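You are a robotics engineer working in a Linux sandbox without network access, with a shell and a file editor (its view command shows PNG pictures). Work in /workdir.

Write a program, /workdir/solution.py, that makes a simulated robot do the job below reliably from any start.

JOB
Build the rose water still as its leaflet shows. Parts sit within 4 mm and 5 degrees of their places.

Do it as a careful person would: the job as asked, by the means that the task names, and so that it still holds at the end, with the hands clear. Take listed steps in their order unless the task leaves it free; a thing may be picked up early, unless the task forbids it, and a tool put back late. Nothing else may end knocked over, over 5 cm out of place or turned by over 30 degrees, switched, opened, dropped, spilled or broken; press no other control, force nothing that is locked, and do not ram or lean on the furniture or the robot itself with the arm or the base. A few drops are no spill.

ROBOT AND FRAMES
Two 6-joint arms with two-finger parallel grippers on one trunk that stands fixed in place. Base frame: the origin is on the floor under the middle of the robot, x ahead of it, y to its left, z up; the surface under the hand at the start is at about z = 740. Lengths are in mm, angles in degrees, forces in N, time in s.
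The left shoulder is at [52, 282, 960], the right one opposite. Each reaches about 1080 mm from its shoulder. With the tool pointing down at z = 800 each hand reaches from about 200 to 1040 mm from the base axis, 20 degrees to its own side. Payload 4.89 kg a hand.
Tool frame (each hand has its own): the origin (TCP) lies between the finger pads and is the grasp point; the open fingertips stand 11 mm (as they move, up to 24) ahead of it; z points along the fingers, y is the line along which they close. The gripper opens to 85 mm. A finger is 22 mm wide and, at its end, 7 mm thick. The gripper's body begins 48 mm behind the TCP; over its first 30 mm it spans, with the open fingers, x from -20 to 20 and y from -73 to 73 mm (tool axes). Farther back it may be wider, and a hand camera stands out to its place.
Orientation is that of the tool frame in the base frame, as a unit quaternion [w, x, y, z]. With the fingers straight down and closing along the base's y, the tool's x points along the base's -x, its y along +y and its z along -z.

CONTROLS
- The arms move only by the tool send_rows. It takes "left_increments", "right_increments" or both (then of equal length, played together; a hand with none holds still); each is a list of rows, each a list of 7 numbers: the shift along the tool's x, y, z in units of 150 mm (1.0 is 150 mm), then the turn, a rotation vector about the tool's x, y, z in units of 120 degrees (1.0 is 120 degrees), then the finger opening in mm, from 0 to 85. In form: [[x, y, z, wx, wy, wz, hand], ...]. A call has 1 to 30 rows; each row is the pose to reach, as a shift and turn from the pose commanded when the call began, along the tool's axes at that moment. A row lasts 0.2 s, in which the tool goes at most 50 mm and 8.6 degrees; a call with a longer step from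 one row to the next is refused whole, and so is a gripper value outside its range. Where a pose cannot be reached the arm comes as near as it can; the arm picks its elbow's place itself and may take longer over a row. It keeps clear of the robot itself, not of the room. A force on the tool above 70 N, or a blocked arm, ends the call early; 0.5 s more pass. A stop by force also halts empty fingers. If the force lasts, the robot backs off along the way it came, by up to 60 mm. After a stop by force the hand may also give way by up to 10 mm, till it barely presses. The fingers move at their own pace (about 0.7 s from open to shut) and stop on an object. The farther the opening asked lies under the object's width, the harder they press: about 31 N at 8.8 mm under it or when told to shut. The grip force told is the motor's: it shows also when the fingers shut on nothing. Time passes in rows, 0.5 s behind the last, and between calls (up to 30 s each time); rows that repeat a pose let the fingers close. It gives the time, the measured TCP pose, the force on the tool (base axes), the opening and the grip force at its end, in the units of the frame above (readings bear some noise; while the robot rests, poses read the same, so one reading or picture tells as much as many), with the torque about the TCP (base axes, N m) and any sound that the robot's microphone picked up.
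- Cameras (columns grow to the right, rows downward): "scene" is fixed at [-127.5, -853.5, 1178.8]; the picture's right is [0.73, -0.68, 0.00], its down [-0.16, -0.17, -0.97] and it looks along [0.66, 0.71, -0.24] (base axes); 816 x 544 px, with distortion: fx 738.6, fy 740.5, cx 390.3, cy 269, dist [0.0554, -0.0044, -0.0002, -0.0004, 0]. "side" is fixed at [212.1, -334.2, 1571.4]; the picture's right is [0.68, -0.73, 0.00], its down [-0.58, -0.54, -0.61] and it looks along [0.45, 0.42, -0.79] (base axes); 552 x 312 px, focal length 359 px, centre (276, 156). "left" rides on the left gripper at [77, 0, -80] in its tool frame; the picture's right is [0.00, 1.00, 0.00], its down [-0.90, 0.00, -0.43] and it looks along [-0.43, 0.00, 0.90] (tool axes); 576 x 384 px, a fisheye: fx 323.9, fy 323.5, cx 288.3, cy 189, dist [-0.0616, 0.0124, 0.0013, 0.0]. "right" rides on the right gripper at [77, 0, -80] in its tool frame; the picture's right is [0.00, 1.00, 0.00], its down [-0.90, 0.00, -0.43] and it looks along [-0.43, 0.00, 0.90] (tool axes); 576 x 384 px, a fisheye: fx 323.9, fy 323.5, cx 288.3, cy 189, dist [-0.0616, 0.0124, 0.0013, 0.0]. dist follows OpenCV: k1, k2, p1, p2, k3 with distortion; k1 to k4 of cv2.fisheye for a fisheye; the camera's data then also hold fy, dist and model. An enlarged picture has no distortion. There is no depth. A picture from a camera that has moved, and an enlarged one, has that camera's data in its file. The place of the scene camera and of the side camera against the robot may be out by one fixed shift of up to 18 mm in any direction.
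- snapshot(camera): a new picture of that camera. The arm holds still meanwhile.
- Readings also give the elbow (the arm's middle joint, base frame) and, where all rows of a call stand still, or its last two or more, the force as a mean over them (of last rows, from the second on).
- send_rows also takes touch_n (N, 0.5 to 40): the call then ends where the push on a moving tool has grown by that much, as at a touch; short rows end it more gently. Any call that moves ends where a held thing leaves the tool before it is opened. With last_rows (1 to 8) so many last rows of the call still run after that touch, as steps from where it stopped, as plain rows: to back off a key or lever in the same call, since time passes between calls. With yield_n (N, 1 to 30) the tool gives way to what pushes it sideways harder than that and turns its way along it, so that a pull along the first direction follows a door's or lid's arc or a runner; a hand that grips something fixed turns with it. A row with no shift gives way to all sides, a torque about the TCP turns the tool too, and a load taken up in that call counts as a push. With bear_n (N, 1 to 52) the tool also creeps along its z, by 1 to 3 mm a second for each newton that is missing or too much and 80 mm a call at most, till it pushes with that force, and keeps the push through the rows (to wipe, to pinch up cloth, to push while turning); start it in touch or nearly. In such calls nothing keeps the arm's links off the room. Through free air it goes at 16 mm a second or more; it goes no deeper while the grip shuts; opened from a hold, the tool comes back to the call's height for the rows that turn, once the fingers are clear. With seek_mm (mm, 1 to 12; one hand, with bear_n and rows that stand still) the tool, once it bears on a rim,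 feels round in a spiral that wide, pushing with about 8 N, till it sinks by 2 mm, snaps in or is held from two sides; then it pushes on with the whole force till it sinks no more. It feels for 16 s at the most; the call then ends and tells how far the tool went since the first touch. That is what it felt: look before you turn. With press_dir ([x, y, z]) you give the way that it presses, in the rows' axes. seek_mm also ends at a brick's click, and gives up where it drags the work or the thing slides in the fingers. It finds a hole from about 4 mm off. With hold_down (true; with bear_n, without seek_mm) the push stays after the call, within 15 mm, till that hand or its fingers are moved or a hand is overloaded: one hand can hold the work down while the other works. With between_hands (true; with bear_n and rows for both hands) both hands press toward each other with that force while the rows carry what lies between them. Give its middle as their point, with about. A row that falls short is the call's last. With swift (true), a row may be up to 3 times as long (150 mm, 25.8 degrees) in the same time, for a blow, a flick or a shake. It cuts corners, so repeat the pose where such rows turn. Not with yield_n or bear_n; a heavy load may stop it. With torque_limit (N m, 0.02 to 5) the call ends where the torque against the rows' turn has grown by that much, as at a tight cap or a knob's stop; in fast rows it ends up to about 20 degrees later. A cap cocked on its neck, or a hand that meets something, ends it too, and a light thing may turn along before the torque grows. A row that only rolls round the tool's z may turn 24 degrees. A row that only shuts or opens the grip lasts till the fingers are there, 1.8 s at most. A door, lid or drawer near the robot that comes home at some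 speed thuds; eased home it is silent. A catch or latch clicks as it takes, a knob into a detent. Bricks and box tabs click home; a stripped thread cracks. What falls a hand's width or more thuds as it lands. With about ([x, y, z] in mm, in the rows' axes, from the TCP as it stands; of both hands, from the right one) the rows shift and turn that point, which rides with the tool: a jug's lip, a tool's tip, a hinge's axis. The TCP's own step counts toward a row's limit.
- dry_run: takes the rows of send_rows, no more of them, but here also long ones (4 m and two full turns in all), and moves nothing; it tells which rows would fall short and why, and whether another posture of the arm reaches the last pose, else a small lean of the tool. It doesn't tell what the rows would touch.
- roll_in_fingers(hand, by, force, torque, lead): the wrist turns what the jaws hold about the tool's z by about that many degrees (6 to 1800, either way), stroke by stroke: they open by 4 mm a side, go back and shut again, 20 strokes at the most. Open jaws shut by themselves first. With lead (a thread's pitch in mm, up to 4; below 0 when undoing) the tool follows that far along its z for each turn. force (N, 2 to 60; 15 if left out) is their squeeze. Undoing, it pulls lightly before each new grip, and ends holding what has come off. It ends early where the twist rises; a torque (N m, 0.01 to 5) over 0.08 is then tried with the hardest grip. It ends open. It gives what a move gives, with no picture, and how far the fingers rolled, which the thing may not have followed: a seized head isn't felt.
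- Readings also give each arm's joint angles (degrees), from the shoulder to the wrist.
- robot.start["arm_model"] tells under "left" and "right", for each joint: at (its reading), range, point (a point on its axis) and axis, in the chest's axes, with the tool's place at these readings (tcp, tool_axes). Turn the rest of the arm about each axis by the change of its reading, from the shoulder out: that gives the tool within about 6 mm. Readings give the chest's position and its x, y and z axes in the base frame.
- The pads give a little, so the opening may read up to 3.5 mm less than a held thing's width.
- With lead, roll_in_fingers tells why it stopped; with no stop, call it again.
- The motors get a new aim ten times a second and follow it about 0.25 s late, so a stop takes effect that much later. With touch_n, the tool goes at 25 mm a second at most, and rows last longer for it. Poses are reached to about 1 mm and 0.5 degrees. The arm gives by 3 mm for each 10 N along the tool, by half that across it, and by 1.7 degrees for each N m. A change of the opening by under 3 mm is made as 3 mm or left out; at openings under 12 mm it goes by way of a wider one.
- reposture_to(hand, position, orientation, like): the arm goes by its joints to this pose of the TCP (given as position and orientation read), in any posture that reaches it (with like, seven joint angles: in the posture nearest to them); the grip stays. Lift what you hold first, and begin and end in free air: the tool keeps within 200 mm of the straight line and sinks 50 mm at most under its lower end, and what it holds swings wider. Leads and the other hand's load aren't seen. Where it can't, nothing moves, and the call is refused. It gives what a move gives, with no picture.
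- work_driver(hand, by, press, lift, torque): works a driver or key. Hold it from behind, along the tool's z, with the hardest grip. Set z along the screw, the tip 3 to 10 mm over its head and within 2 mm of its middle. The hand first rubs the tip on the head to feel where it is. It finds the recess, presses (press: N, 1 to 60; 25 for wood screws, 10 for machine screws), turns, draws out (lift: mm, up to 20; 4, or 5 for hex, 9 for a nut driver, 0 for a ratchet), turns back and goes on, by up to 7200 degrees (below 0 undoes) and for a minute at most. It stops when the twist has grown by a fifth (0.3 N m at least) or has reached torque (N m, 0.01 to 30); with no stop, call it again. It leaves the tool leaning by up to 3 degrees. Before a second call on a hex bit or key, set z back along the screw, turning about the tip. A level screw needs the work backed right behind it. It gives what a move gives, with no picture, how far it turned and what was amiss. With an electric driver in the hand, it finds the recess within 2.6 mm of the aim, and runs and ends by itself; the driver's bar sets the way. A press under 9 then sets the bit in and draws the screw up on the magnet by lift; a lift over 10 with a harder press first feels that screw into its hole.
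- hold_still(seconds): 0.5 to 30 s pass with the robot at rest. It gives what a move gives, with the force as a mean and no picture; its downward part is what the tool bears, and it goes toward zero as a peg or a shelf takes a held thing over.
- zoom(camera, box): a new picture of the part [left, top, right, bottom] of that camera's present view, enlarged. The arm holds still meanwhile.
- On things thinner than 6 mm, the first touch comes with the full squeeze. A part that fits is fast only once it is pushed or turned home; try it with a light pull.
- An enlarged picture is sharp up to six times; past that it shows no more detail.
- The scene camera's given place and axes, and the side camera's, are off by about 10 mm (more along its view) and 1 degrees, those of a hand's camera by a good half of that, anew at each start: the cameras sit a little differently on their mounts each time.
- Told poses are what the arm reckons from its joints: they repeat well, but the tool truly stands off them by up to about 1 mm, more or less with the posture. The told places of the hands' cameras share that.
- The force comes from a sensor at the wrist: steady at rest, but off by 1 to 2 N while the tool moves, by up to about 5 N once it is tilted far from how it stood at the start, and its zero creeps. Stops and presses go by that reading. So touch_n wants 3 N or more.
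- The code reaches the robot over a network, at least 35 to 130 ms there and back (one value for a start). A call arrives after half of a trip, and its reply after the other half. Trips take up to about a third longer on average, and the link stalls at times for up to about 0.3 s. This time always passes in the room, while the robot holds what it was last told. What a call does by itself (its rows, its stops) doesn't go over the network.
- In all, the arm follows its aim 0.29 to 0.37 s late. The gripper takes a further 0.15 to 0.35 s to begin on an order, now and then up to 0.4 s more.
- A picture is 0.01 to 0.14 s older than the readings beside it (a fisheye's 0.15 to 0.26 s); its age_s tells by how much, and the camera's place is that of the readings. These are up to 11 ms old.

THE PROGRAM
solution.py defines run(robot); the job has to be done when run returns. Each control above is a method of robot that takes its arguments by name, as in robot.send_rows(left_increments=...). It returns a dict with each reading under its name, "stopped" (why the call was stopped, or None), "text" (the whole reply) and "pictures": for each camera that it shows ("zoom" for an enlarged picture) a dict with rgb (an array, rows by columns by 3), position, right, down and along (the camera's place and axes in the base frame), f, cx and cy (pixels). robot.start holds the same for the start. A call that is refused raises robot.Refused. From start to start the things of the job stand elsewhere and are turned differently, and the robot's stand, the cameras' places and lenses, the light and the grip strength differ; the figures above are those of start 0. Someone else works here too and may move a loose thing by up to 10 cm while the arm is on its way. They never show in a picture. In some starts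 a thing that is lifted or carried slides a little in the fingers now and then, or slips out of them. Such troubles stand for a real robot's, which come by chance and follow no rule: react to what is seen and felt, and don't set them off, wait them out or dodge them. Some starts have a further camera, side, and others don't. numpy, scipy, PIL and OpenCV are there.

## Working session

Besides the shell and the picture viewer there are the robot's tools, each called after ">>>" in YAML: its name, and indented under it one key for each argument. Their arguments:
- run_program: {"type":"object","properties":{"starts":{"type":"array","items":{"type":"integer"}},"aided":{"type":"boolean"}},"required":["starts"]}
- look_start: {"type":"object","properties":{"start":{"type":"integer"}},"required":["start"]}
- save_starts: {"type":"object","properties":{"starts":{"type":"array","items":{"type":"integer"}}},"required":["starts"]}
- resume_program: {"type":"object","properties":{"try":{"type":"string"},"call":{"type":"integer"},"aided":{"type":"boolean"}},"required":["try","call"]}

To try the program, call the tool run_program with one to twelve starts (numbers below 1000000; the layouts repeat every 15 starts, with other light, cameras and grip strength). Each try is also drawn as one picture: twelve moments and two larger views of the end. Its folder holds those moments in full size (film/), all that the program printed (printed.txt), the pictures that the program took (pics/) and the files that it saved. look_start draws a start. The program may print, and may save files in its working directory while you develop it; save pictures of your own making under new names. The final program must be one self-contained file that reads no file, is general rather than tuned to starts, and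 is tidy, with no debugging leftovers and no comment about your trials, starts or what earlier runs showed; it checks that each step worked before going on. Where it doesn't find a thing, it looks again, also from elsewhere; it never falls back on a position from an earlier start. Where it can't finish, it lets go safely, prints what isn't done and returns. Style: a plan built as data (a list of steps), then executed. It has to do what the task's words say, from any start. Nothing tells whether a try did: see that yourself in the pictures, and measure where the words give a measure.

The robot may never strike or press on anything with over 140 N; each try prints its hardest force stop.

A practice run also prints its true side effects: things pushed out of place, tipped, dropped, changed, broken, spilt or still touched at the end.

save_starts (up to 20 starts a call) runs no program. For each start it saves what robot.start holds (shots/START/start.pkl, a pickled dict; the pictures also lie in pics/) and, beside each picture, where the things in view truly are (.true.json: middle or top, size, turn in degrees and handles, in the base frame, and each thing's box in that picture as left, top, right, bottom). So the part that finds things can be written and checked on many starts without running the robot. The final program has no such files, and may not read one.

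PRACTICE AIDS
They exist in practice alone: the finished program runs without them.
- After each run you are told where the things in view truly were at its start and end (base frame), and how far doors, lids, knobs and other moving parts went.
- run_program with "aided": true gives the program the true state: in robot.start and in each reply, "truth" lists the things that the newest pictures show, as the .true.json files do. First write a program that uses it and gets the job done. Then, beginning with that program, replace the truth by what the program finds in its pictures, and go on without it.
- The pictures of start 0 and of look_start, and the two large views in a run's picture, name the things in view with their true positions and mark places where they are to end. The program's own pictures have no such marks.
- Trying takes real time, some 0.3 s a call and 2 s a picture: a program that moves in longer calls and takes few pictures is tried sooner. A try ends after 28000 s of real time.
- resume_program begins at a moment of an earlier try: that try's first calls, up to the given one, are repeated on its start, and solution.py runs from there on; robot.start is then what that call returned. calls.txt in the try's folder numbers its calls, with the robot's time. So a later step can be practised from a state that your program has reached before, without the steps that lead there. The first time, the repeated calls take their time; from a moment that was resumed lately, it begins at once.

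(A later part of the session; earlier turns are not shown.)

```bash
cd /workdir && cat src/d_shapes.py src/e_kit.py
```

```text
# ---------------------------------------------------------------------------------------------------- solids

MATERIALS = ["copper", "brass", "wood", "pink", "teal", "dark", "steel", "glass", "paper"]
SOFT = "soft"


def spaced(length, spacing):
    """Evenly spaced shares of a length, each in the middle of its stretch."""
    count = max(int(np.ceil(length / spacing)), 1)
    return (np.arange(count) + 0.5) / count


def around(radius, spacing, least=8):
    angles = 2 * np.pi * spaced(max(2 * np.pi * radius, least * spacing), spacing)
    return np.stack([np.cos(angles), np.sin(angles), 0 * angles], axis=1)


class Lathe:
    """A body of revolution. Its profile (r, z) runs counter-clockwise. A corner marked SOFT shows only as a contour."""

    def __init__(self, material, profile, frame=np.eye(4)):
        self.material, self.frame = material, frame
        self.corners = np.array([corner[:2] for corner in profile], float)
        self.sides = np.diff(self.corners, axis=0)
        self.normals = unit(self.sides[:, ::-1] * [1, -1])
        rings, sharp = [np.zeros((4, 0, 3))], []
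        for i, (radius, height) in enumerate(self.corners[1:-1]):
            out = around(radius, 3.0, 16)
            rings.append([out * radius + height * UP, np.cross(UP, out)] +
                         [out * normal[0] + normal[1] * UP for normal in self.normals[i:i + 2]])
            sharp += [len(profile[i + 1]) == 2] * len(out)
        self.rings, self.sharp = np.concatenate(rings, axis=1), np.array(sharp, bool)

    def edges(self, eye):
        """Points, tangents and normals of the creases and of the contour seen from the eye."""
        points, tangents, below, above = self.rings
        grazed = np.sum(below * (eye - points), axis=1) * np.sum(above * (eye - points), axis=1) < 0
        found = [np.array([points, tangents, unit(below + above)])[:, self.sharp | grazed]]
        for corner, side, normal in zip(self.corners, self.sides, self.normals):
            cosine = (normal @ corner - normal[1] * eye[2]) / (normal[0] * np.hypot(*eye[:2]) + 1e-9)
            if abs(cosine) < 1 and normal[0] > 0:
                for angle in np.arctan2(eye[1], eye[0]) + np.arccos(cosine) * np.array([-1, 1]):
                    plane = np.array([[np.cos(angle), np.sin(angle), 0], UP])
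                    points = (corner + spaced(np.linalg.norm(side), 3.0)[:, None] * side) @ plane
                    found.append(np.broadcast_arrays(points, unit(side) @ plane, normal @ plane))
        return np.concatenate(found, axis=1)

    def skin(self, spacing):
        """Points and normals all over the surface."""
        rings = []
        for corner, side, normal in zip(self.corners, self.sides, self.normals):
            for radius, height in corner + spaced(np.linalg.norm(side), spacing)[:, None] * side:
                out = around(radius, spacing, 4)
                rings.append([out * radius + height * UP, out * normal[0] + normal[1] * UP])
        return np.concatenate(rings, axis=1)

    def hides(self, points, eye):
        """Which points have this body between them and the eye."""
        ray = (eye - points)[:, None]
        rise = np.where(np.abs(ray[..., 2]) < 1e-3, 1e-3, ray[..., 2])
        first, rate = (self.corners[:-1, 1] - points[:, 2:]) / rise, self.sides[:, 1] / rise
        at, way = points[:, None, :2] + first[..., None] * ray[..., :2], rate[..., None] * ray[..., :2]
        a = np.sum(way * way, axis=2) - self.sides[:, 0] ** 2 + 1e-9
        b = np.sum(at * way, axis=2) - self.corners[:-1, 0] * self.sides[:, 0]
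        square = b * b - a * (np.sum(at * at, axis=2) - self.corners[:-1, 0] ** 2)
        share = (np.multiply.outer([-1, 1], np.sqrt(np.maximum(square, 0))) - b) / a
        far = first + share * rate
        return np.any((square > 0) & (share >= 0) & (share <= 1) & (far > 0) & (far < 1), axis=(0, 2))


class Slab:
    """A box from one corner to the opposite one. Its edges stop short of rounded corners."""

    def __init__(self, material, low, high, frame=np.eye(4), rounding=0.0, edged=True):
        self.material = material
        self.frame, self.half = frame @ pose(np.add(low, high) / 2), np.abs(np.subtract(high, low)) / 2
        lines = [np.zeros((3, 0, 3))]
        for axis, signs in itertools.product(range(3), itertools.product((-1, 1), repeat=2)):
            length, out = 2 * (self.half[axis] - rounding), np.insert(signs, axis, 0)
            if edged and length > 0:
                along = np.eye(3)[axis]
                points = out * self.half + (spaced(length, 3 + length / 60)[:, None] - 0.5) * length * along
                lines.append(np.broadcast_arrays(points, along, unit(out)))
        self.creases = np.concatenate(lines, axis=1)

    def edges(self, eye):
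        return self.creases

    def lattice(self, half, spacing):
        rows = [np.linspace(-size, size, int(np.ceil(2 * size / spacing)) + 1) for size in half]
        return np.stack(np.meshgrid(*rows), axis=-1).reshape(-1, 3)

    def skin(self, spacing):
        faces = []
        for normal in np.vstack([np.eye(3), -np.eye(3)]):
            points = self.lattice(np.maximum(self.half - 1, 0) * (1 - np.abs(normal)), spacing) + normal * self.half
            faces.append(np.broadcast_arrays(points, normal))
        return np.concatenate(faces, axis=1)

    def balls(self):
        """Rows of centre and radius of balls that fill the box."""
        radius = self.half.min()
        centres = carry(self.frame, self.lattice(self.half - radius, max(1.2 * radius, 6.0)))
        return np.column_stack([centres, np.full(len(centres), radius)])

    def hides(self, points, eye):
        ray = eye - points + 1e-9
        near, far = (-self.half - points) / ray, (self.half - points) / ray
        return np.maximum(np.minimum(near, far).max(axis=1), 0) < np.minimum(np.maximum(near, far).min(axis=1), 1)


def pipe(material, radius, path):
    """Cylinders along a path of points (x, z)."""
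    path = np.insert(np.array(path, float), 1, 0, axis=1)
    return [Lathe(material, [(radius, 0), (radius, np.linalg.norm(end - start))],
                  frame_from(start, end - start, [0, 1, 0])) for start, end in zip(path, path[1:])]


def hoop(material, radius, height, frame=np.eye(4)):
    """A circle that shows on a surface, such as the rim of a hole."""
    return Lathe(material, [(radius, height - 0.05), (radius, height), (radius - 0.05, height)], frame)


class Shape:
    """Solids that move as one."""

    def __init__(self, solids, spacing=3.0):
        self.solids = solids
        self.points, self.normals, self.materials = self.skin(spacing)
        low, high = self.points.min(axis=0), self.points.max(axis=0)
        self.middle = (low + high) / 2
        self.radius = np.linalg.norm(self.points - self.middle, axis=1).max() + 2
        self.hulls = [carry(solid.frame, solid.skin(12.0)[0]) for solid in solids]

    @staticmethod
    def gather(solids, parts):
        return [np.concatenate([carry(solid.frame, part[i]) if i == 0 else part[i] @ solid.frame[:3, :3].T
                                for solid, part in zip(solids, parts)]) for i in range(len(parts[0]))]

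    def skin(self, spacing):
        parts = [solid.skin(spacing) for solid in self.solids]
        materials = [np.full(part.shape[1], MATERIALS.index(solid.material)) for solid, part in zip(self.solids, parts)]
        return self.gather(self.solids, parts) + [np.concatenate(materials)]

    def edges(self, eye):
        return self.gather(self.solids, [solid.edges(carry(inverse(solid.frame), [eye])[0]) for solid in self.solids])

    def hides(self, points, eye):
        ray = unit(eye - points)
        miss = self.middle - points
        miss = miss - np.maximum(np.sum(miss * ray, axis=1), 0)[:, None] * ray
        hidden, open_ = np.zeros(len(points), bool), np.flatnonzero(np.linalg.norm(miss, axis=1) < self.radius)
        for solid in self.solids:
            if len(open_) and solid.material != "glass":
                back = inverse(solid.frame)
                hit = solid.hides(carry(back, points[open_]), carry(back, [eye])[0])
                hidden[open_[hit]], open_ = True, open_[~hit]
        return hidden


# ---------------------------------------------------------------------------------------------------- the hand

def fingertip(opening):
    """How far the fingertips stand ahead of the TCP."""
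    return np.sqrt(57.5 ** 2 - (opening / 2 - 5.7) ** 2) - 33


def link(start, end, half_width, radius, frame):
    """A bar of the finger mechanism between two points (y, z)."""
    start, end = np.array([0, *start]), np.array([0, *end])
    return Slab("dark", (-radius, -half_width, -radius), (radius, half_width, np.linalg.norm(end - start) + radius),
                frame @ frame_from(start, end - start, [1, 0, 0]), edged=False)


@functools.lru_cache(maxsize=64)
def gripper(opening):
    """The fingers and the palm in the tool frame. Only the pads show edges."""
    gap, tip = opening / 2, fingertip(opening)
    crank = np.array([55, -63.5]) + np.array([7, -23.5]) * opening / 85
    solids = [Slab("dark", (-30, -38, -95), (30, 38, -64), edged=False)]
    for side in spin(0), spin(180):
        solids += [Slab("dark", (-11, gap, tip - 37.5), (11, gap + 7, tip), side, rounding=5.0),
                   Slab("dark", (-8, gap + 1, tip - 42), (8, gap + 13.5, tip - 6), side, edged=False),
                   link((gap + 7.5, tip - 44.5), (gap + 25.5, tip - 51), 14, 6.5, side),
                   link((13.2, -77.5), (gap + 7.5, tip - 44.5), 19.5, 6.0, side),
                   link((gap + 25.5, tip - 51), crank, 14, 6.5, side),
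                   link((31, -93), crank, 14, 7.0, side)]
    return Shape(solids, spacing=20.0)


WRIST_BALLS = [(0, 0, -105, 44), (0, 0, -135, 44), (0, 0, -165, 44), (0, 0, -200, 48), (0, 0, -242, 55),
               (0, 0, -275, 50), (81, 0, -89, 25), (58, 0, -105, 18)]


@functools.lru_cache(maxsize=64)
def hand_balls(opening):
    return np.vstack([solid.balls() for solid in gripper(opening).solids] + [WRIST_BALLS])


# ---------------------------------------------------------------------------------------------------- the kit

BURNER, RING = pose((-62, 0, 0)), pose((68, 0, 0))
RISER, OUTLET = pose((-65, 0, 0)), pose((65, 0, 0))


def socket(height):
    """The profile of a neck that takes an end of the swan neck."""
    return [(11.4, height), (9.1, height), (7.3, height - 2), (7.3, height - 15, SOFT), (0, height - 15)]


def mouth(height):
    """The profile of the wide mouth of the boiler and of the column."""
    return [(28.4, height), (27.5, height, SOFT), (25.8, height - 2)]


def foot(radius, height=0):
    return [(radius - 1, height, SOFT), (radius, height + 1, SOFT)]


def leaflet_solids():
    face = pose((0, -97, 0), turn([60.3, 0, 0]))
    lines = [((u - 1.2, 13, 0), (u + 1.2, 274, 0.1)) for u in range(-200, 201, 100)]
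    lines += [((-200, v - 1.2, 0), (200, v + 1.2, 0.1)) for v in (13, 100, 187, 274)]
    return [Slab("paper", (-210, 4, -3), (210, 305, 0), face),
            Slab("paper", (-210, 0, -3), (210, 270, 0), pose((0, 96, 0), turn([99.5, 0, 0])), edged=False),
            Slab("paper", (107, 29, 0), (195, 76, 0.1), face, rounding=2.0),
            *[Slab("paper", low, high, face, rounding=2.0) for low, high in lines]]


SHAPES = {
    "base": Shape([
        Slab("teal", (-125, -65, 2), (125, 65, 14), rounding=3.0),
        Lathe("dark", [(52, 14), (52, 36), (46.3, 36), (43.4, 33), (43.4, 28.3), (0, 28.3)], BURNER),
        Lathe("brass", [(26, 14), (25.2, 14), (25.3, 20), (22.4, 20), (20.6, 18), (20.6, 14), (20, 14)], RING),
        *[Lathe("brass", [(6.5, 14), (6.5, 100), (4, 100, SOFT), (4, 114, SOFT), (2.5, 116), (0, 116)], pose((68, y, 0)))
          for y in (-48, 48)]]),
    "boiler": Shape([Lathe("copper", [(0, 0), (41.5, 0, SOFT), (42.8, 1.5, SOFT), (42.8, 35.8), (28.4, 50), *mouth(65),
                                      (25.8, 50, SOFT), (40, 36, SOFT), (40, 3, SOFT), (0, 3)])]),
    "column": Shape([Lathe("copper", [(19.5, 0), *foot(25.2), (25.2, 8, SOFT), (28.4, 8), *mouth(48), (25.8, 14),
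                                      (19.5, 14), (19.5, 0)])]),
    "dome": Shape([Lathe("copper", [(0, 0), *foot(25.2), (25.2, 8, SOFT), (28.4, 8, SOFT), (29.1, 17, SOFT),
                                    (28.3, 26, SOFT), (24.5, 31.5, SOFT), (19, 38, SOFT), (11.4, 43), *socket(58)])]),
    "basket": Shape([Lathe("steel", [(0, 0), *foot(24.6), (24.6, 24), (22.8, 24), (22.8, 16)]),
                     Lathe("pink", [(22.8, 16), (0, 16)]),
                     Lathe("steel", [(2.4, 16), (2.4, 37, SOFT), (7, 37, SOFT), (7, 49, SOFT), (6, 50), (0, 50)])]),
    "flask": Shape([Lathe("glass", [(0, 0), (20, 0, SOFT), (20, 12.5), (20, 28.3), (19.9, 36), (18.1, 36),
                                    (10.5, 45, SOFT), (10.4, 55), (8, 55), (8, 45)])]),
    "funnel": Shape([Lathe("pink", [(4.3, 0), *foot(7.1), (7.1, 12, SOFT), (11, 12, SOFT), (11.2, 14, SOFT), (17, 22),
                                    (17, 30), (14.8, 30), (14.8, 22), (4.3, 13.5, SOFT), (4.3, 0)])]),
    "shelf": Shape([Slab("dark", (-27, -60, 0), (27, 60, 8), rounding=8.0), hoop("dark", 18.6, 8),
                    *[hoop("dark", 4.6, 8, pose((0, y, 0))) for y in (-48, 48)]]),
    "cup": Shape([Lathe("brass", [(0, 0), *foot(18), (18, 6, SOFT), *foot(28.4, 6), (28.4, 56), (25.7, 56),
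                                  (25.7, 10, SOFT), (0, 10)])]),
    "coil": Shape([Lathe("copper", [(0, 0), (3.5, 0, SOFT), (3.5, 20, SOFT), (13, 20, SOFT), (13, 23)]),
                   Lathe("copper", [(19.5, 27), (19.5, 60)]), Lathe("copper", [(19, 61), (14, 61)]),
                   Lathe("copper", [(0, 67), (11.4, 67), *socket(84)])]),
    "neck": Shape([
        Lathe("copper", [(0, -11), (6.8, -11, SOFT), (6.8, 0)], RISER),
        Lathe("brass", [(6.8, 0), (10.4, 0), (10.4, 5), (9, 5)], RISER),
        Lathe("copper", [(9, 5), (9, 35), (5, 35), (3, 33), (3, 10, SOFT), (0, 10)], RISER),
        Lathe("copper", [(0, -19), (6.8, -19, SOFT), (6.8, -8)], OUTLET),
        Lathe("brass", [(6.8, -8), (10.4, -8), (10.4, -3), (5.5, -3)], OUTLET),
        *pipe("copper", 5.6, [(-56, 19.7), (-1.5, 28.3), (62, 22), (65, 17), (65, -3)])]),
    "thermometer": Shape([Lathe("steel", [(0, 0), (1, 0, SOFT), (2.5, 2, SOFT), (2.5, 36, SOFT), (6, 36), (6, 40, SOFT),
                                          (15, 40, SOFT), (16, 41), (16, 51), (15, 52, SOFT), (14, 52), (0, 52)])], 2.0),
    "neck block": Shape([Slab("wood", (-100, -22, 0), (100, 22, 42), rounding=2.0),
                         Lathe("wood", [(15, 42), (15, 50), (0, 50)], pose((-80, 0, 0)))]),
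    "coil block": Shape([Slab("wood", (-55, -22, 0), (55, 22, 42), rounding=2.0)]),
    "shelf rest": Shape([Slab("wood", (-22, -50, 0), (22, 50, 12), edged=False)]),
    "leaflet": Shape(leaflet_solids(), 8.0),
}

ROUND = spin(np.arange(0, 360, 15))
SYMMETRY = {name: ROUND for name in ("boiler", "column", "dome", "basket", "flask", "funnel", "cup", "coil", "thermometer")}
SYMMETRY.update({"shelf": spin(np.array([0, 180])), "neck": spin(np.array([0]))})

Rest = namedtuple("Rest", "frame yaws")


def resting(name, tilt=0, step=360, span=(0, 360), lift=0):
    """A way for a thing to rest on the table, tilted about its x axis, and the turns in which to look for it."""
    tilted = pose(rotation=turn([tilt, 0, 0]))
    lowest = carry(tilted, SHAPES[name].points)[:, 2].min() if tilt else 0
    return Rest(shifted(tilted, (lift - lowest) * UP), np.arange(*span, step))


# How the things are laid out, and how else a part may come to lie.
LAID_OUT = {name: resting(name) for name in ("boiler", "column", "dome", "basket", "flask", "funnel", "cup")}
LAID_OUT.update({
    "base": resting("base", step=10),
    "leaflet": resting("leaflet", step=5, span=(-135, -44)),
    "neck": resting("neck", step=10, lift=50),
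    "coil": resting("coil", lift=22),
    "shelf": resting("shelf", step=10, span=(0, 180), lift=12),
    "thermometer": resting("thermometer", 71, step=20)})
FALLEN = {name: [resting(name, tilt, step=20) for tilt in tilts] for name, tilts in {
    "boiler": [90], "column": [90], "dome": [90, 116], "basket": [90], "flask": [90], "funnel": [66], "cup": [90],
    "coil": [90], "neck": [90, -90]}.items()}
FALLEN["shelf"] = [resting("shelf", step=10, span=(0, 180))]

# What some parts are laid out on: the part, where it sits on its stand, and how the stand may be turned under it.
STANDS = {"neck block": ("neck", (-15, 0, 50), [0]), "shelf rest": ("shelf", (0, 0, 12), [0]),
          "coil block": ("coil", (-28, 0, 22), range(0, 360, 15))}

Grip = namedtuple("Grip", "tool width cost")
LEANS = 0, 15, -15, 30, -30, 45, -45, 60, -60
PAD_DEPTH = 7.0


def grips(width, low, leans=LEANS, site=np.eye(4), cost=0.0):
    """Grips across the z axis of a site on a part, leaning about the closing line, with the pads' ends at a height."""
    found = []
    for lean in leans:
        rise = low + 5 + (PAD_DEPTH - 5) * np.cos(np.radians(lean)) + 6 * abs(np.sin(np.radians(lean)))
        tool = site @ pose(rise * UP, turn([0, 180 - lean, 0])) @ pose((PAD_DEPTH - fingertip(width)) * UP)
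        found.append(Grip(tool, width, cost + abs(lean) / 100))
    return found


GRIPS = {
    "boiler": grips(56.8, 51.5),
    "column": grips(56.8, 26),
    "dome": grips(22.8, 44.5),
    "basket": grips(14.0, 37.5),
    "flask": grips(20.8, 45.5),
    "funnel": grips(34.0, 17),
    "shelf": grips(54.0, -4, site=spin(90)) + grips(54.0, 2.5, site=spin(90), cost=1.0),
    "cup": grips(56.8, 32),
    "coil": grips(22.8, 68.5),
    "neck": [grip for roll in (0, 15, -15, 30, -30, 45, -45) for about in (0, 180) for grip in
             grips(11.4, -10, (0, 15, -15, 30, -30), pose((-5, 0, 27.5), turn([roll, 0, 0])) @ spin(about), abs(roll) / 60)],
    "thermometer": grips(32.0, 36, (40, 50, 60, 70)) + grips(32.0, 36, (-40, -55, -70), cost=2.0),
}

# The leaflet's steps. In each joint a point of the part comes to lie on a point of a thing that is already in place.
Joint = namedtuple("Joint", "point seat seat_point")
Step = namedtuple("Step", "part joints")
PLAN = [
    Step("boiler", [Joint((0, 0, 0), "base", (-62, 0, 28))]),
    Step("flask", [Joint((0, 0, 0), "base", (68, 0, 14))]),
    Step("column", [Joint((0, 0, 8), "boiler", (0, 0, 65))]),
    Step("funnel", [Joint((0, 0, 12), "flask", (0, 0, 55))]),
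    Step("basket", [Joint((0, 0, 0), "column", (0, 0, 14))]),
    Step("dome", [Joint((0, 0, 8), "column", (0, 0, 48))]),
    Step("shelf", [Joint((0, -48, 0), "base", (68, -48, 100)), Joint((0, 48, 0), "base", (68, 48, 100))]),
    Step("cup", [Joint((0, 0, 6), "shelf", (0, 0, 8))]),
    Step("coil", [Joint((0, 0, 20), "cup", (0, 0, 10))]),
    Step("neck", [Joint((-65, 0, 0), "dome", (0, 0, 58)), Joint((65, 0, -8), "coil", (0, 0, 84))]),
    Step("thermometer", [Joint((0, 0, 36), "neck", (-65, 0, 35))]),
]
```

```bash
cd /workdir && cat src/f_view.py
```

```text
# ---------------------------------------------------------------------------------------------------- pictures

def sample(image, at):
    """The image's values at pixel positions (an array of rows by columns by 2)."""
    return cv2.remap(image, at.astype(np.float32), None, cv2.INTER_LINEAR, borderMode=cv2.BORDER_REPLICATE)


class View:
    """One picture of a hand camera, with the hand as it stood."""

    def __init__(self, picture, arm):
        self.arm, self.tool, self.fingers = arm, arm.tool, gripper(round(arm.width, 1))
        self.rgb = np.asarray(picture["rgb"])
        self.size = np.array(self.rgb.shape[1::-1])
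        axes = np.column_stack([picture["right"], picture["down"], picture["along"]])
        self.told = pose(picture["position"], Rotation.from_matrix(axes).as_matrix())
        self.focal = np.array([picture["f"], picture.get("fy", picture["f"])])
        self.fisheye = picture["dist"] if picture.get("model") == "fisheye" else None
        self.centre = np.array([picture["cx"], picture["cy"]]) - 0.5
        self.light = cv2.GaussianBlur(self.rgb.astype(np.float32), (0, 0), 0.8)
        level = cv2.GaussianBlur(self.light.mean(axis=2), (0, 0), 8)[..., None] + 30
        self.slopes = [cv2.Scharr(self.light, -1, dx, 1 - dx, scale=1 / 32) / level for dx in (1, 0)]
        self.steepness = np.sqrt(np.sum(self.slopes[0] ** 2 + self.slopes[1] ** 2, axis=2))
        self.grain = float(np.percentile(self.steepness, 35))

    @property
    def frame(self):
        return self.told @ self.arm.mount

    @property
    def eye(self):
        return self.frame[:3, 3]

    def project(self, points):
        local = carry(inverse(self.frame), points)
        flat = local[..., :2] / np.maximum(local[..., 2:], 1.0)
        if self.fisheye is not None:
            radius = np.maximum(np.linalg.norm(flat, axis=-1, keepdims=True), 1e-9)
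            angle = np.arctan(radius)
            flat = flat / radius * angle * np.polyval([*self.fisheye[::-1], 1], angle ** 2)
        return np.where(local[..., 2:] > 1, flat * self.focal + self.centre, -1000)

    def holds(self, at, border=3):
        return np.all((at > border) & (at < self.size - 1 - border), axis=-1)

    def sees(self, points, blockers):
        """Which points lie in the picture with neither the hand nor a (shape, frame) in front of them."""
        seen = self.holds(self.project(points))
        for shape, frame in [(self.fingers, self.tool), *blockers]:
            if seen.any():
                back = inverse(frame)
                seen[seen] = ~shape.hides(carry(back, points[seen]), carry(back, [self.eye])[0])
        return seen

    def outline(self, shape, frame, others):
        """Points and tangents of the edges of a shape that show in this view."""
        points, tangents, normals = shape.edges(carry(inverse(frame), [self.eye])[0])
        seen = self.sees(carry(frame, points + 0.4 * normals), [(shape, frame), *others])
        return carry(frame, points[seen]), tangents[seen] @ frame[:3, :3].T


Trace = namedtuple("Trace", "points gain noise offsets weights")


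def trace(view, shape, frame, others, reach):
    """For each point of a shape's outline: the picture's edges within a reach (mm) across it, and by how many pixels
    the point moves across for each mm along the base's axes."""
    points, tangents = view.outline(shape, frame, others)
    if not len(points):
        return Trace(points, points, np.zeros(0), np.zeros((0, 6)), np.zeros((0, 6)))
    at = view.project(points)
    moves = np.stack([view.project(points + 0.1 * axis) - at for axis in np.eye(3)], axis=2) / 0.1
    along = unit(np.einsum("nij,nj->ni", moves, tangents))
    across = along[:, ::-1] * [1, -1]
    gain = np.einsum("ni,nij->nj", across, moves)
    scale = np.linalg.norm(gain, axis=1)
    span = int(reach * np.median(scale)) + 4
    steps = np.arange(-span, span + 1)
    slopes = np.stack([sample(slope, at[:, None] + steps[:, None] * across[:, None]) for slope in view.slopes], axis=-1)
    steep, askew = (np.linalg.norm(np.einsum("nscj,nj->nsc", slopes, way), axis=2) for way in (across, along))
    before, here, after = steep[:, :-2], steep[:, 1:-1], steep[:, 2:]
    peak = (here > before) & (here >= after) & (askew[:, 1:-1] < 0.55 * here)
    strength = np.maximum(here - 2 * view.grain, 0) * peak
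    weights = strength / (strength + 0.018)
    offsets = steps[1:-1] + peak * 0.5 * (before - after) / np.minimum(before - 2 * here + after, -1e-9)
    best = np.argsort(-weights * (1.5 - np.abs(offsets) / span), axis=1)[:, :6]
    return Trace(points, gain, np.hypot(0.6, 0.2 * scale), *(np.take_along_axis(a, best, 1) for a in (offsets, weights)))


def joined(traces):
    return Trace(*map(np.concatenate, zip(*traces)))


def leverage(found, pivot):
    """How many pixels each traced point moves for a shift (mm) and a turn (degrees) in the pivot's axes."""
    twist = np.cross(found.points - pivot[:3, 3], found.gain) * np.radians(1)
    return np.hstack([found.gain @ pivot[:3, :3], twist @ pivot[:3, :3]])


def nudge(step, pivot=np.eye(4)):
    return pivot @ pose(step[:3], turn(step[3:])) @ inverse(pivot)


def closeness(found, moved, slack):
    """How well each of the picture's edges agrees with its point once that has moved by so many pixels."""
    width = np.hypot(found.noise, slack * np.linalg.norm(found.gain, axis=1))[:, None]
    return found.weights * np.exp(-0.5 * ((found.offsets - moved[..., None]) / width) ** 2)


def settle(found, lever, spread, gone, step, slacks):
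    """Refines a step so that the outline lies on the picture's edges, mindful of the spread that was expected and of
    the way already gone."""
    for slack in np.repeat(slacks, 3):
        near = closeness(found, lever @ step, slack)
        share = near / (near.sum(axis=1, keepdims=True) + 0.08)
        trust = 0.1 / (found.noise ** 2 + (slack * np.linalg.norm(found.gain, axis=1)) ** 2)
        normal = lever.T @ (lever * (trust * share.sum(axis=1))[:, None]) + np.diag(1 / spread ** 2)
        step = np.linalg.solve(normal, lever.T @ (trust * np.sum(share * found.offsets, axis=1)) - gone / spread ** 2)
    return step


def align(measure, spread, sway, search=True):
    """Finds the step, of about the given spread, that lays outlines on the pictures' edges. measure(step, reach) gives
    the trace and its leverage; sway is how far the outlines may be off (mm). Also tells how well the edges support them."""
    spread = np.maximum(spread, 1e-3)
    gone = np.zeros(len(spread))
    for share in (1, 0.3, 0):
        found, lever = measure(gone, 1 + 2.2 * share * sway)
        if len(lever) < 12:
            return 0 * gone, 0.0, len(lever)
        step, slack = 0 * gone, 0.2 * share * sway
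        if search and share:
            few = np.linspace(0, len(lever) - 1, min(len(lever), 160)).astype(int)
            tries = SCATTER[:int(share * 4 * 6 ** min(np.sum(spread > 0.7), 3.3))] * spread * share
            scores = closeness(Trace(*(part[few] for part in found)), tries @ lever[few].T, slack).max(axis=2).mean(axis=1)
            step = tries[np.argmax(scores - 0.004 * np.sum(((gone + tries) / spread) ** 2, axis=1))]
        step = settle(found, lever, spread, gone, step, [slack, slack / 2])
        gone = gone + step
    return gone, closeness(found, lever @ step, 0.1).max(axis=1).mean(), len(lever)


Fit = namedtuple("Fit", "frame support count")
SCATTER = np.vstack([np.zeros(6), np.random.default_rng(0).normal(size=(1500, 6))])


def fit(shape, frame, views, others, spread, pivot=None):
    """Lays a shape on the edges in the views. It may move by about the spread: three shifts and three turns in the
    axes of the pivot, which are the base's through the shape's middle unless given."""
    pivot = pose(carry(frame, [shape.middle])[0]) if pivot is None else pivot

    def measure(step, reach):
        found = joined([trace(view, shape, nudge(step, pivot) @ frame, others, reach) for view in views])
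        return found, leverage(found, nudge(step, pivot) @ pivot)

    step, support, count = align(measure, spread, np.hypot(max(spread[:3]), np.radians(max(spread[3:])) * shape.radius))
    return Fit(nudge(step, pivot) @ frame, support, count)


def calibrate_on_pads(arm, views):
    """Finds where the camera sits on the hand from where it shows the finger pads."""
    def measure(step, reach):
        arm.mount = nudge(step)
        traces = [trace(view, view.fingers, view.tool, [], reach) for view in views]
        return joined(traces), np.vstack([-leverage(found, view.frame) for found, view in zip(traces, views)])

    arm.mount = nudge(align(measure, (5, 5, 5, 0.1, 0.1, 0.1), 5)[0])


def calibrate_on_things(arms, views, placed):
    """Refines the cameras' mounts and the frames of (shape, frame) things on the table together, and gives by how much
    the table is higher than was thought."""
    mounts = [arm.mount for arm in arms]
    first = 6 * len(arms) + 1

    def moved(step):
        for i, (arm, mount) in enumerate(zip(arms, mounts)):
            arm.mount = mount @ nudge(step[6 * i:6 * i + 6])
        return [(shape, nudge([x, y, step[first - 1], 0, 0, yaw], pose(frame[:3, 3])) @ frame)
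                for (shape, frame), (x, y, yaw) in zip(placed, step[first:].reshape(-1, 3))]

    def measure(step, reach):
        now, traces, levers = moved(step), [], []
        for view in views:
            for i, (shape, frame) in enumerate(now + [(view.fingers, view.tool)]):
                found = trace(view, shape, frame, now[:i] + now[i + 1:], reach)
                lever, camera = np.zeros((len(found.points), len(step))), 6 * arms.index(view.arm)
                lever[:, camera:camera + 6] = -leverage(found, view.frame)
                if i < len(now):
                    own = leverage(found, pose(frame[:3, 3]))
                    lever[:, first - 1], lever[:, first + 3 * i:first + 3 * i + 3] = own[:, 2], own[:, [0, 1, 5]]
                traces.append(found)
                levers.append(lever)
        return joined(traces), np.vstack(levers)

    step = align(measure, [3, 3, 3, 1, 1, 1] * len(arms) + [2] + [4, 4, 3] * len(placed), 5, search=False)[0]
    return moved(step), step[first - 1]
```

```bash
cd /workdir && cat src/g_find.py
```

```text
# ---------------------------------------------------------------------------------------------------- finding things

TABLE = 740.0
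AREA = (300.0, -650.0), (1250.0, 750.0)
PITCH = 5.0

# Hue, its tolerance and the least saturation of the coloured materials, against the table's grey.
HUES = {"copper": (324, 14, 0.3), "brass": (283, 16, 0.3), "wood": (306, 8, 0.22), "pink": (18, 18, 0.25),
        "teal": (178, 45, 0.1)}


def ramp(value, low, high):
    return np.clip((value - low) / (high - low), 0, 1)


def looks_like(view):
    """For each pixel of a wide view and each material: how well the pixel suits it, from 0 to 1."""
    light = np.log(view.light + 8)
    spots = np.stack(np.meshgrid(*np.linspace(*AREA, 50).T, TABLE), axis=-1).reshape(-1, 3)
    spots = spots[view.sees(spots, [])]
    light -= np.median(sample(light, view.project(spots)[None])[0] if len(spots) > 20 else light.reshape(-1, 3), axis=0)
    red, blue, bright = light[..., 0] - light[..., 1], light[..., 2] - light[..., 1], light.mean(axis=2)
    hue, saturation = np.degrees(np.arctan2(blue, red)), np.hypot(red, blue)
    suits = {name: ramp(np.abs((hue - middle + 180) % 360 - 180), 1.5 * width, 0.7 * width) *
             ramp(saturation, 0.5 * least, 1.2 * least) for name, (middle, width, least) in HUES.items()}
    grey, edgy = ramp(saturation, 0.35, 0.18), ramp(view.steepness - 2.5 * view.grain, 0.008, 0.06)
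    suits["wood"] *= ramp(saturation, 0.8, 0.6)
    suits["dark"] = grey * ramp(bright, -0.4, -0.75)
    plain = 1 - cv2.dilate(cv2.morphologyEx(np.maximum(1 - grey, ramp(bright, -0.6, -0.8)), cv2.MORPH_OPEN, np.ones((7, 7))),
                           np.ones((11, 11)))
    suits["steel"] = suits["glass"] = ramp(cv2.GaussianBlur(edgy * plain, (0, 0), 1.5), 0.05, 0.6)
    suits["paper"] = np.clip((cv2.GaussianBlur(bright, (0, 0), 3) - cv2.GaussianBlur(bright, (0, 0), 10)) / 0.08, -1, 1)
    return np.dstack([suits[name] for name in MATERIALS]).astype(np.float32)


def uncovered(view, placed):
    """A mask of the pixels that show neither the hand nor one of the (shape, frame) things."""
    mask = np.ones(view.size[::-1], np.float32)
    for shape, frame in [(view.fingers, view.tool), *placed]:
        for hull in shape.hulls:
            at = view.project(carry(frame, hull))
            if view.holds(at).any():
                cv2.fillConvexPoly(mask, cv2.convexHull(at[at[:, 0] > -1000].astype(np.int32)), 0)
    return cv2.erode(mask, np.ones((7, 7)), borderValue=0)


def scattered(points, count):
    """The indices of some of the points that lie far from each other."""
    chosen, gap = [], np.full(len(points), np.inf)
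    for _ in range(count):
        chosen.append(np.argmax(gap))
        gap = np.minimum(gap, np.linalg.norm(points - points[chosen[-1]], axis=1))
    return np.array(chosen)


class Evidence:
    """What several wide views agree on: for level planes over the table, how well each spot suits each material."""

    def __init__(self, views, placed, table, area=AREA):
        self.views, self.placed, self.table = views, placed, table
        self.masks = [uncovered(view, placed) for view in views]
        self.suits = [looks_like(view) for view in views]
        self.spots = np.stack(np.meshgrid(*[np.arange(low, high, PITCH) for low, high in zip(*area)]), axis=-1)
        self.planes = {}

    def plane(self, height):
        """The summed suitability of each material and the number of views that see each spot."""
        if height not in self.planes:
            points = np.insert(self.spots, 2, self.table + height, axis=2).astype(np.float32)
            total, count = 0, 0
            for view, mask, suits in zip(self.views, self.masks, self.suits):
                at = view.project(points)
                seen = sample(mask, at)
                total, count = total + sample(suits, at) * seen[..., None], count + seen
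            self.planes[height] = np.abs(np.moveaxis(total, 2, 0)).astype(np.float32), count
        return self.planes[height]

    def response(self, points, materials, layer, unseen):
        """For each spot: the mean suitability at the points when they are moved there."""
        total, (rows, columns) = 0, self.spots.shape[:2]
        for (x, y, z), material in zip(points, materials):
            suits, count = self.plane(max(round(z / layer), 1) * layer)
            move = np.array([[1, 0, -round(x / PITCH)], [0, 1, -round(y / PITCH)]], np.float32)
            total = total + cv2.warpAffine((suits[material] + 0.7 * unseen) / (count + 0.7), move, (columns, rows), flags=cv2.INTER_NEAREST)
        return total / len(points)

    def guesses(self, shape, rest, yaws, count):
        """The frames in which a shape, resting in the given way, suits the evidence best."""
        random, coarse = np.random.default_rng(0), 2 if shape.radius > 200 else 1
        covered = shape.hides(shape.points + 0.5 * shape.normals, carry(inverse(rest), [1e4 * UP])[0])
        tops = np.flatnonzero((shape.normals @ rest[2, :3] > 0.3) & ~covered)
        middle = carry(rest, shape.points[tops]).mean(axis=0) * [1, 1, 0]
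        on = carry(rest, shape.points[tops]) - middle
        off = random.choice(on, 2000) + 13 * coarse * random.choice(around(1, 1, 32), 2000)
        off = off[cKDTree(on[:, :2]).query(off[:, :2])[0] > 9 * coarse]
        some, off = scattered(on, 24 * coarse ** 2), off[scattered(off, 20 * coarse)]
        main = [np.bincount(shape.materials[tops]).argmax()] * len(off)
        scores = np.array([self.response(carry(spin(yaw), on[some]), shape.materials[tops][some], 8 * coarse, 0.0) -
                           0.7 * self.response(carry(spin(yaw), off), main, 8 * coarse, 0.7) for yaw in yaws])
        peaks = np.argwhere((scores > 0.05) & (scores == ndimage.maximum_filter(scores, (3, 5, 5), mode="wrap")))
        frames = []
        for k, row, column in peaks[np.argsort(-scores[tuple(peaks.T)])][:200]:
            frame = pose([*self.spots[row, column], self.table]) @ spin(yaws[k]) @ pose(-middle) @ rest
            alike = sum(np.linalg.norm(np.diff(carry(np.array([frame, other]), [shape.middle]), axis=0)) < 40 for other in frames)
            if len(frames) < count and alike < 4:
                frames.append(frame)
        return frames

    def agreement(self, shape, frame):
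        """How well the colours suit a shape where the views show it."""
        pick = np.linspace(0, len(shape.points) - 1, 120).astype(int)
        points, values = carry(frame, shape.points[pick] + 0.5 * shape.normals[pick]), []
        for view, suits in self.nearest(frame, 4):
            seen = view.sees(points, [(shape, frame), *self.placed])
            if seen.any():
                values.extend(sample(suits, view.project(points[seen])[None])[0][np.arange(seen.sum()), shape.materials[pick][seen]])
        return np.mean(np.abs(values)) if values else 0.0

    def nearest(self, frame, count):
        """The nearest views that have the frame's origin in the picture, each with its materials."""
        showing = [pair for pair in zip(self.views, self.suits) if pair[0].sees(frame[None, :3, 3], [])[0]]
        return sorted(showing, key=lambda pair: np.linalg.norm(pair[0].eye - frame[:3, 3]))[:count]


def overlap(first, second):
    """The share of one (shape, frame) thing's surface that lies within the other's solids."""
    points, inside = carry(inverse(second[1]) @ first[1], first[0].points[::5]), False
    for solid, hull in zip(second[0].solids, second[0].hulls):
        local, corners = carry(inverse(solid.frame), points), carry(inverse(solid.frame), hull)
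        inside = inside | np.all((local > corners.min(axis=0) - 1) & (local < corners.max(axis=0) + 1), axis=1)
    return np.mean(inside)


def clash(first, second):
    return max(overlap(first, second), overlap(second, first)) > 0.35


def loose_spread(name, frame, shift, angle):
    """How a thing that rests on the table may be off: the turn of a round one that stands does not count."""
    stands = SYMMETRY.get(name) is ROUND and abs(frame[2, 2]) > 0.99
    return shift, shift, 0, 0, 0, 0 if stands else angle


class Scene:
    """What is known of the table: where the things are, which parts are fitted, and what else stands about."""

    def __init__(self):
        self.table = TABLE
        self.frames = {}
        self.fitted = []
        self.clutter = np.zeros((0, 3))

    def placed(self, *without):
        return [(SHAPES[name], frame) for name, frame in self.frames.items() if name not in without]

    def missing(self):
        return [name for name in LAID_OUT if name not in self.frames]

    def goal(self, step):
        """The frame that the step's part has when it is fitted."""
        own = np.array([joint.point for joint in step.joints], float)
        seats = np.array([carry(self.frames[joint.seat], [joint.seat_point])[0] for joint in step.joints])
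        yaws = [np.degrees(np.arctan2(*(ends[-1] - ends[0])[1::-1])) for ends in (seats, own)]
        return pose(seats.mean(axis=0)) @ spin(yaws[0] - yaws[1]) @ pose(-own.mean(axis=0))

    def move_still(self, base):
        """Moves the base to a frame, and the fitted parts with it."""
        change = base @ inverse(self.frames["base"])
        self.frames.update({name: change @ self.frames[name] for name in ["base", *self.fitted]})

    def search(self, evidence, names, least, fallen=False):
        """Looks for things and takes the most convincing finds that do not stand in each other's way."""
        finds = []
        for name in names:
            shape = SHAPES[name]
            for rest in [LAID_OUT[name]] + (FALLEN.get(name, []) if fallen else []):
                for guess in evidence.guesses(shape, rest.frame, rest.yaws, 10):
                    views = [view for view, _ in evidence.nearest(guess, 4)]
                    if len(views) > 1 and not any(clash((shape, guess), thing) for thing in self.placed()):
                        spread = loose_spread(name, guess, 3 + shape.radius / 35, 0.45 * np.ptp(rest.yaws[:2]))
                        found = fit(shape, guess, views, self.placed(), spread)
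                        finds.append((found.support * min(evidence.agreement(shape, found.frame) / 0.65, 1), name, found.frame))
        for quality, name, frame in sorted(finds, key=lambda find: -find[0]):
            if quality > least and name not in self.frames:
                if not any(clash((SHAPES[name], frame), thing) for thing in self.placed()):
                    self.frames[name] = frame
                    self.note(name, quality, finds)

    def note(self, name, quality, finds):
        pass

    def calibrate(self, arms, views):
        names = [name for name in self.frames if name not in ("leaflet", *STANDS)]
        placed, rise = calibrate_on_things(arms, views, [(SHAPES[name], self.frames[name]) for name in names])
        self.table += rise
        self.frames = {name: shifted(frame, rise * UP) for name, frame in self.frames.items()}
        self.frames.update({name: frame for name, (_, frame) in zip(names, placed)})

    def add_stands(self, evidence):
        """Adds the blocks and the rest, which lie under the parts that are laid out on them."""
        for name, (part, seat, yaws) in STANDS.items():
            if part in self.frames and name not in self.frames:
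                views = [view for view, _ in evidence.nearest(self.frames[part], 4)]
                guesses = self.frames[part] @ spin(np.array(yaws)) @ pose(-np.array(seat))
                finds = [fit(SHAPES[name], guess, views, self.placed(), (1, 1, 0, 0, 0, 6 * (len(yaws) > 1))) for guess in guesses]
                self.frames[name] = max(finds, key=lambda found: found.support).frame

    def map_clutter(self, views):
        """Notes where the views agree that something stands on the table that is none of the known things."""
        evidence, points = Evidence(views, self.placed(), self.table), []
        known = cKDTree(np.vstack([carry(frame, shape.points) for shape, frame in self.placed()])[:, :2])
        solid = known.query(evidence.spots, distance_upper_bound=40)[0] > 30
        for height in range(16, 90, 12):
            suits, count = evidence.plane(height)
            solid &= (count > 1.5) & (suits[:MATERIALS.index("glass")].sum(axis=0) > 0.7 * count)
            solid = ndimage.binary_opening(solid, np.ones((2, 2)))
            points.append(np.insert(evidence.spots[solid], 2, self.table + height, axis=1))
        self.clutter = np.vstack(points)
```

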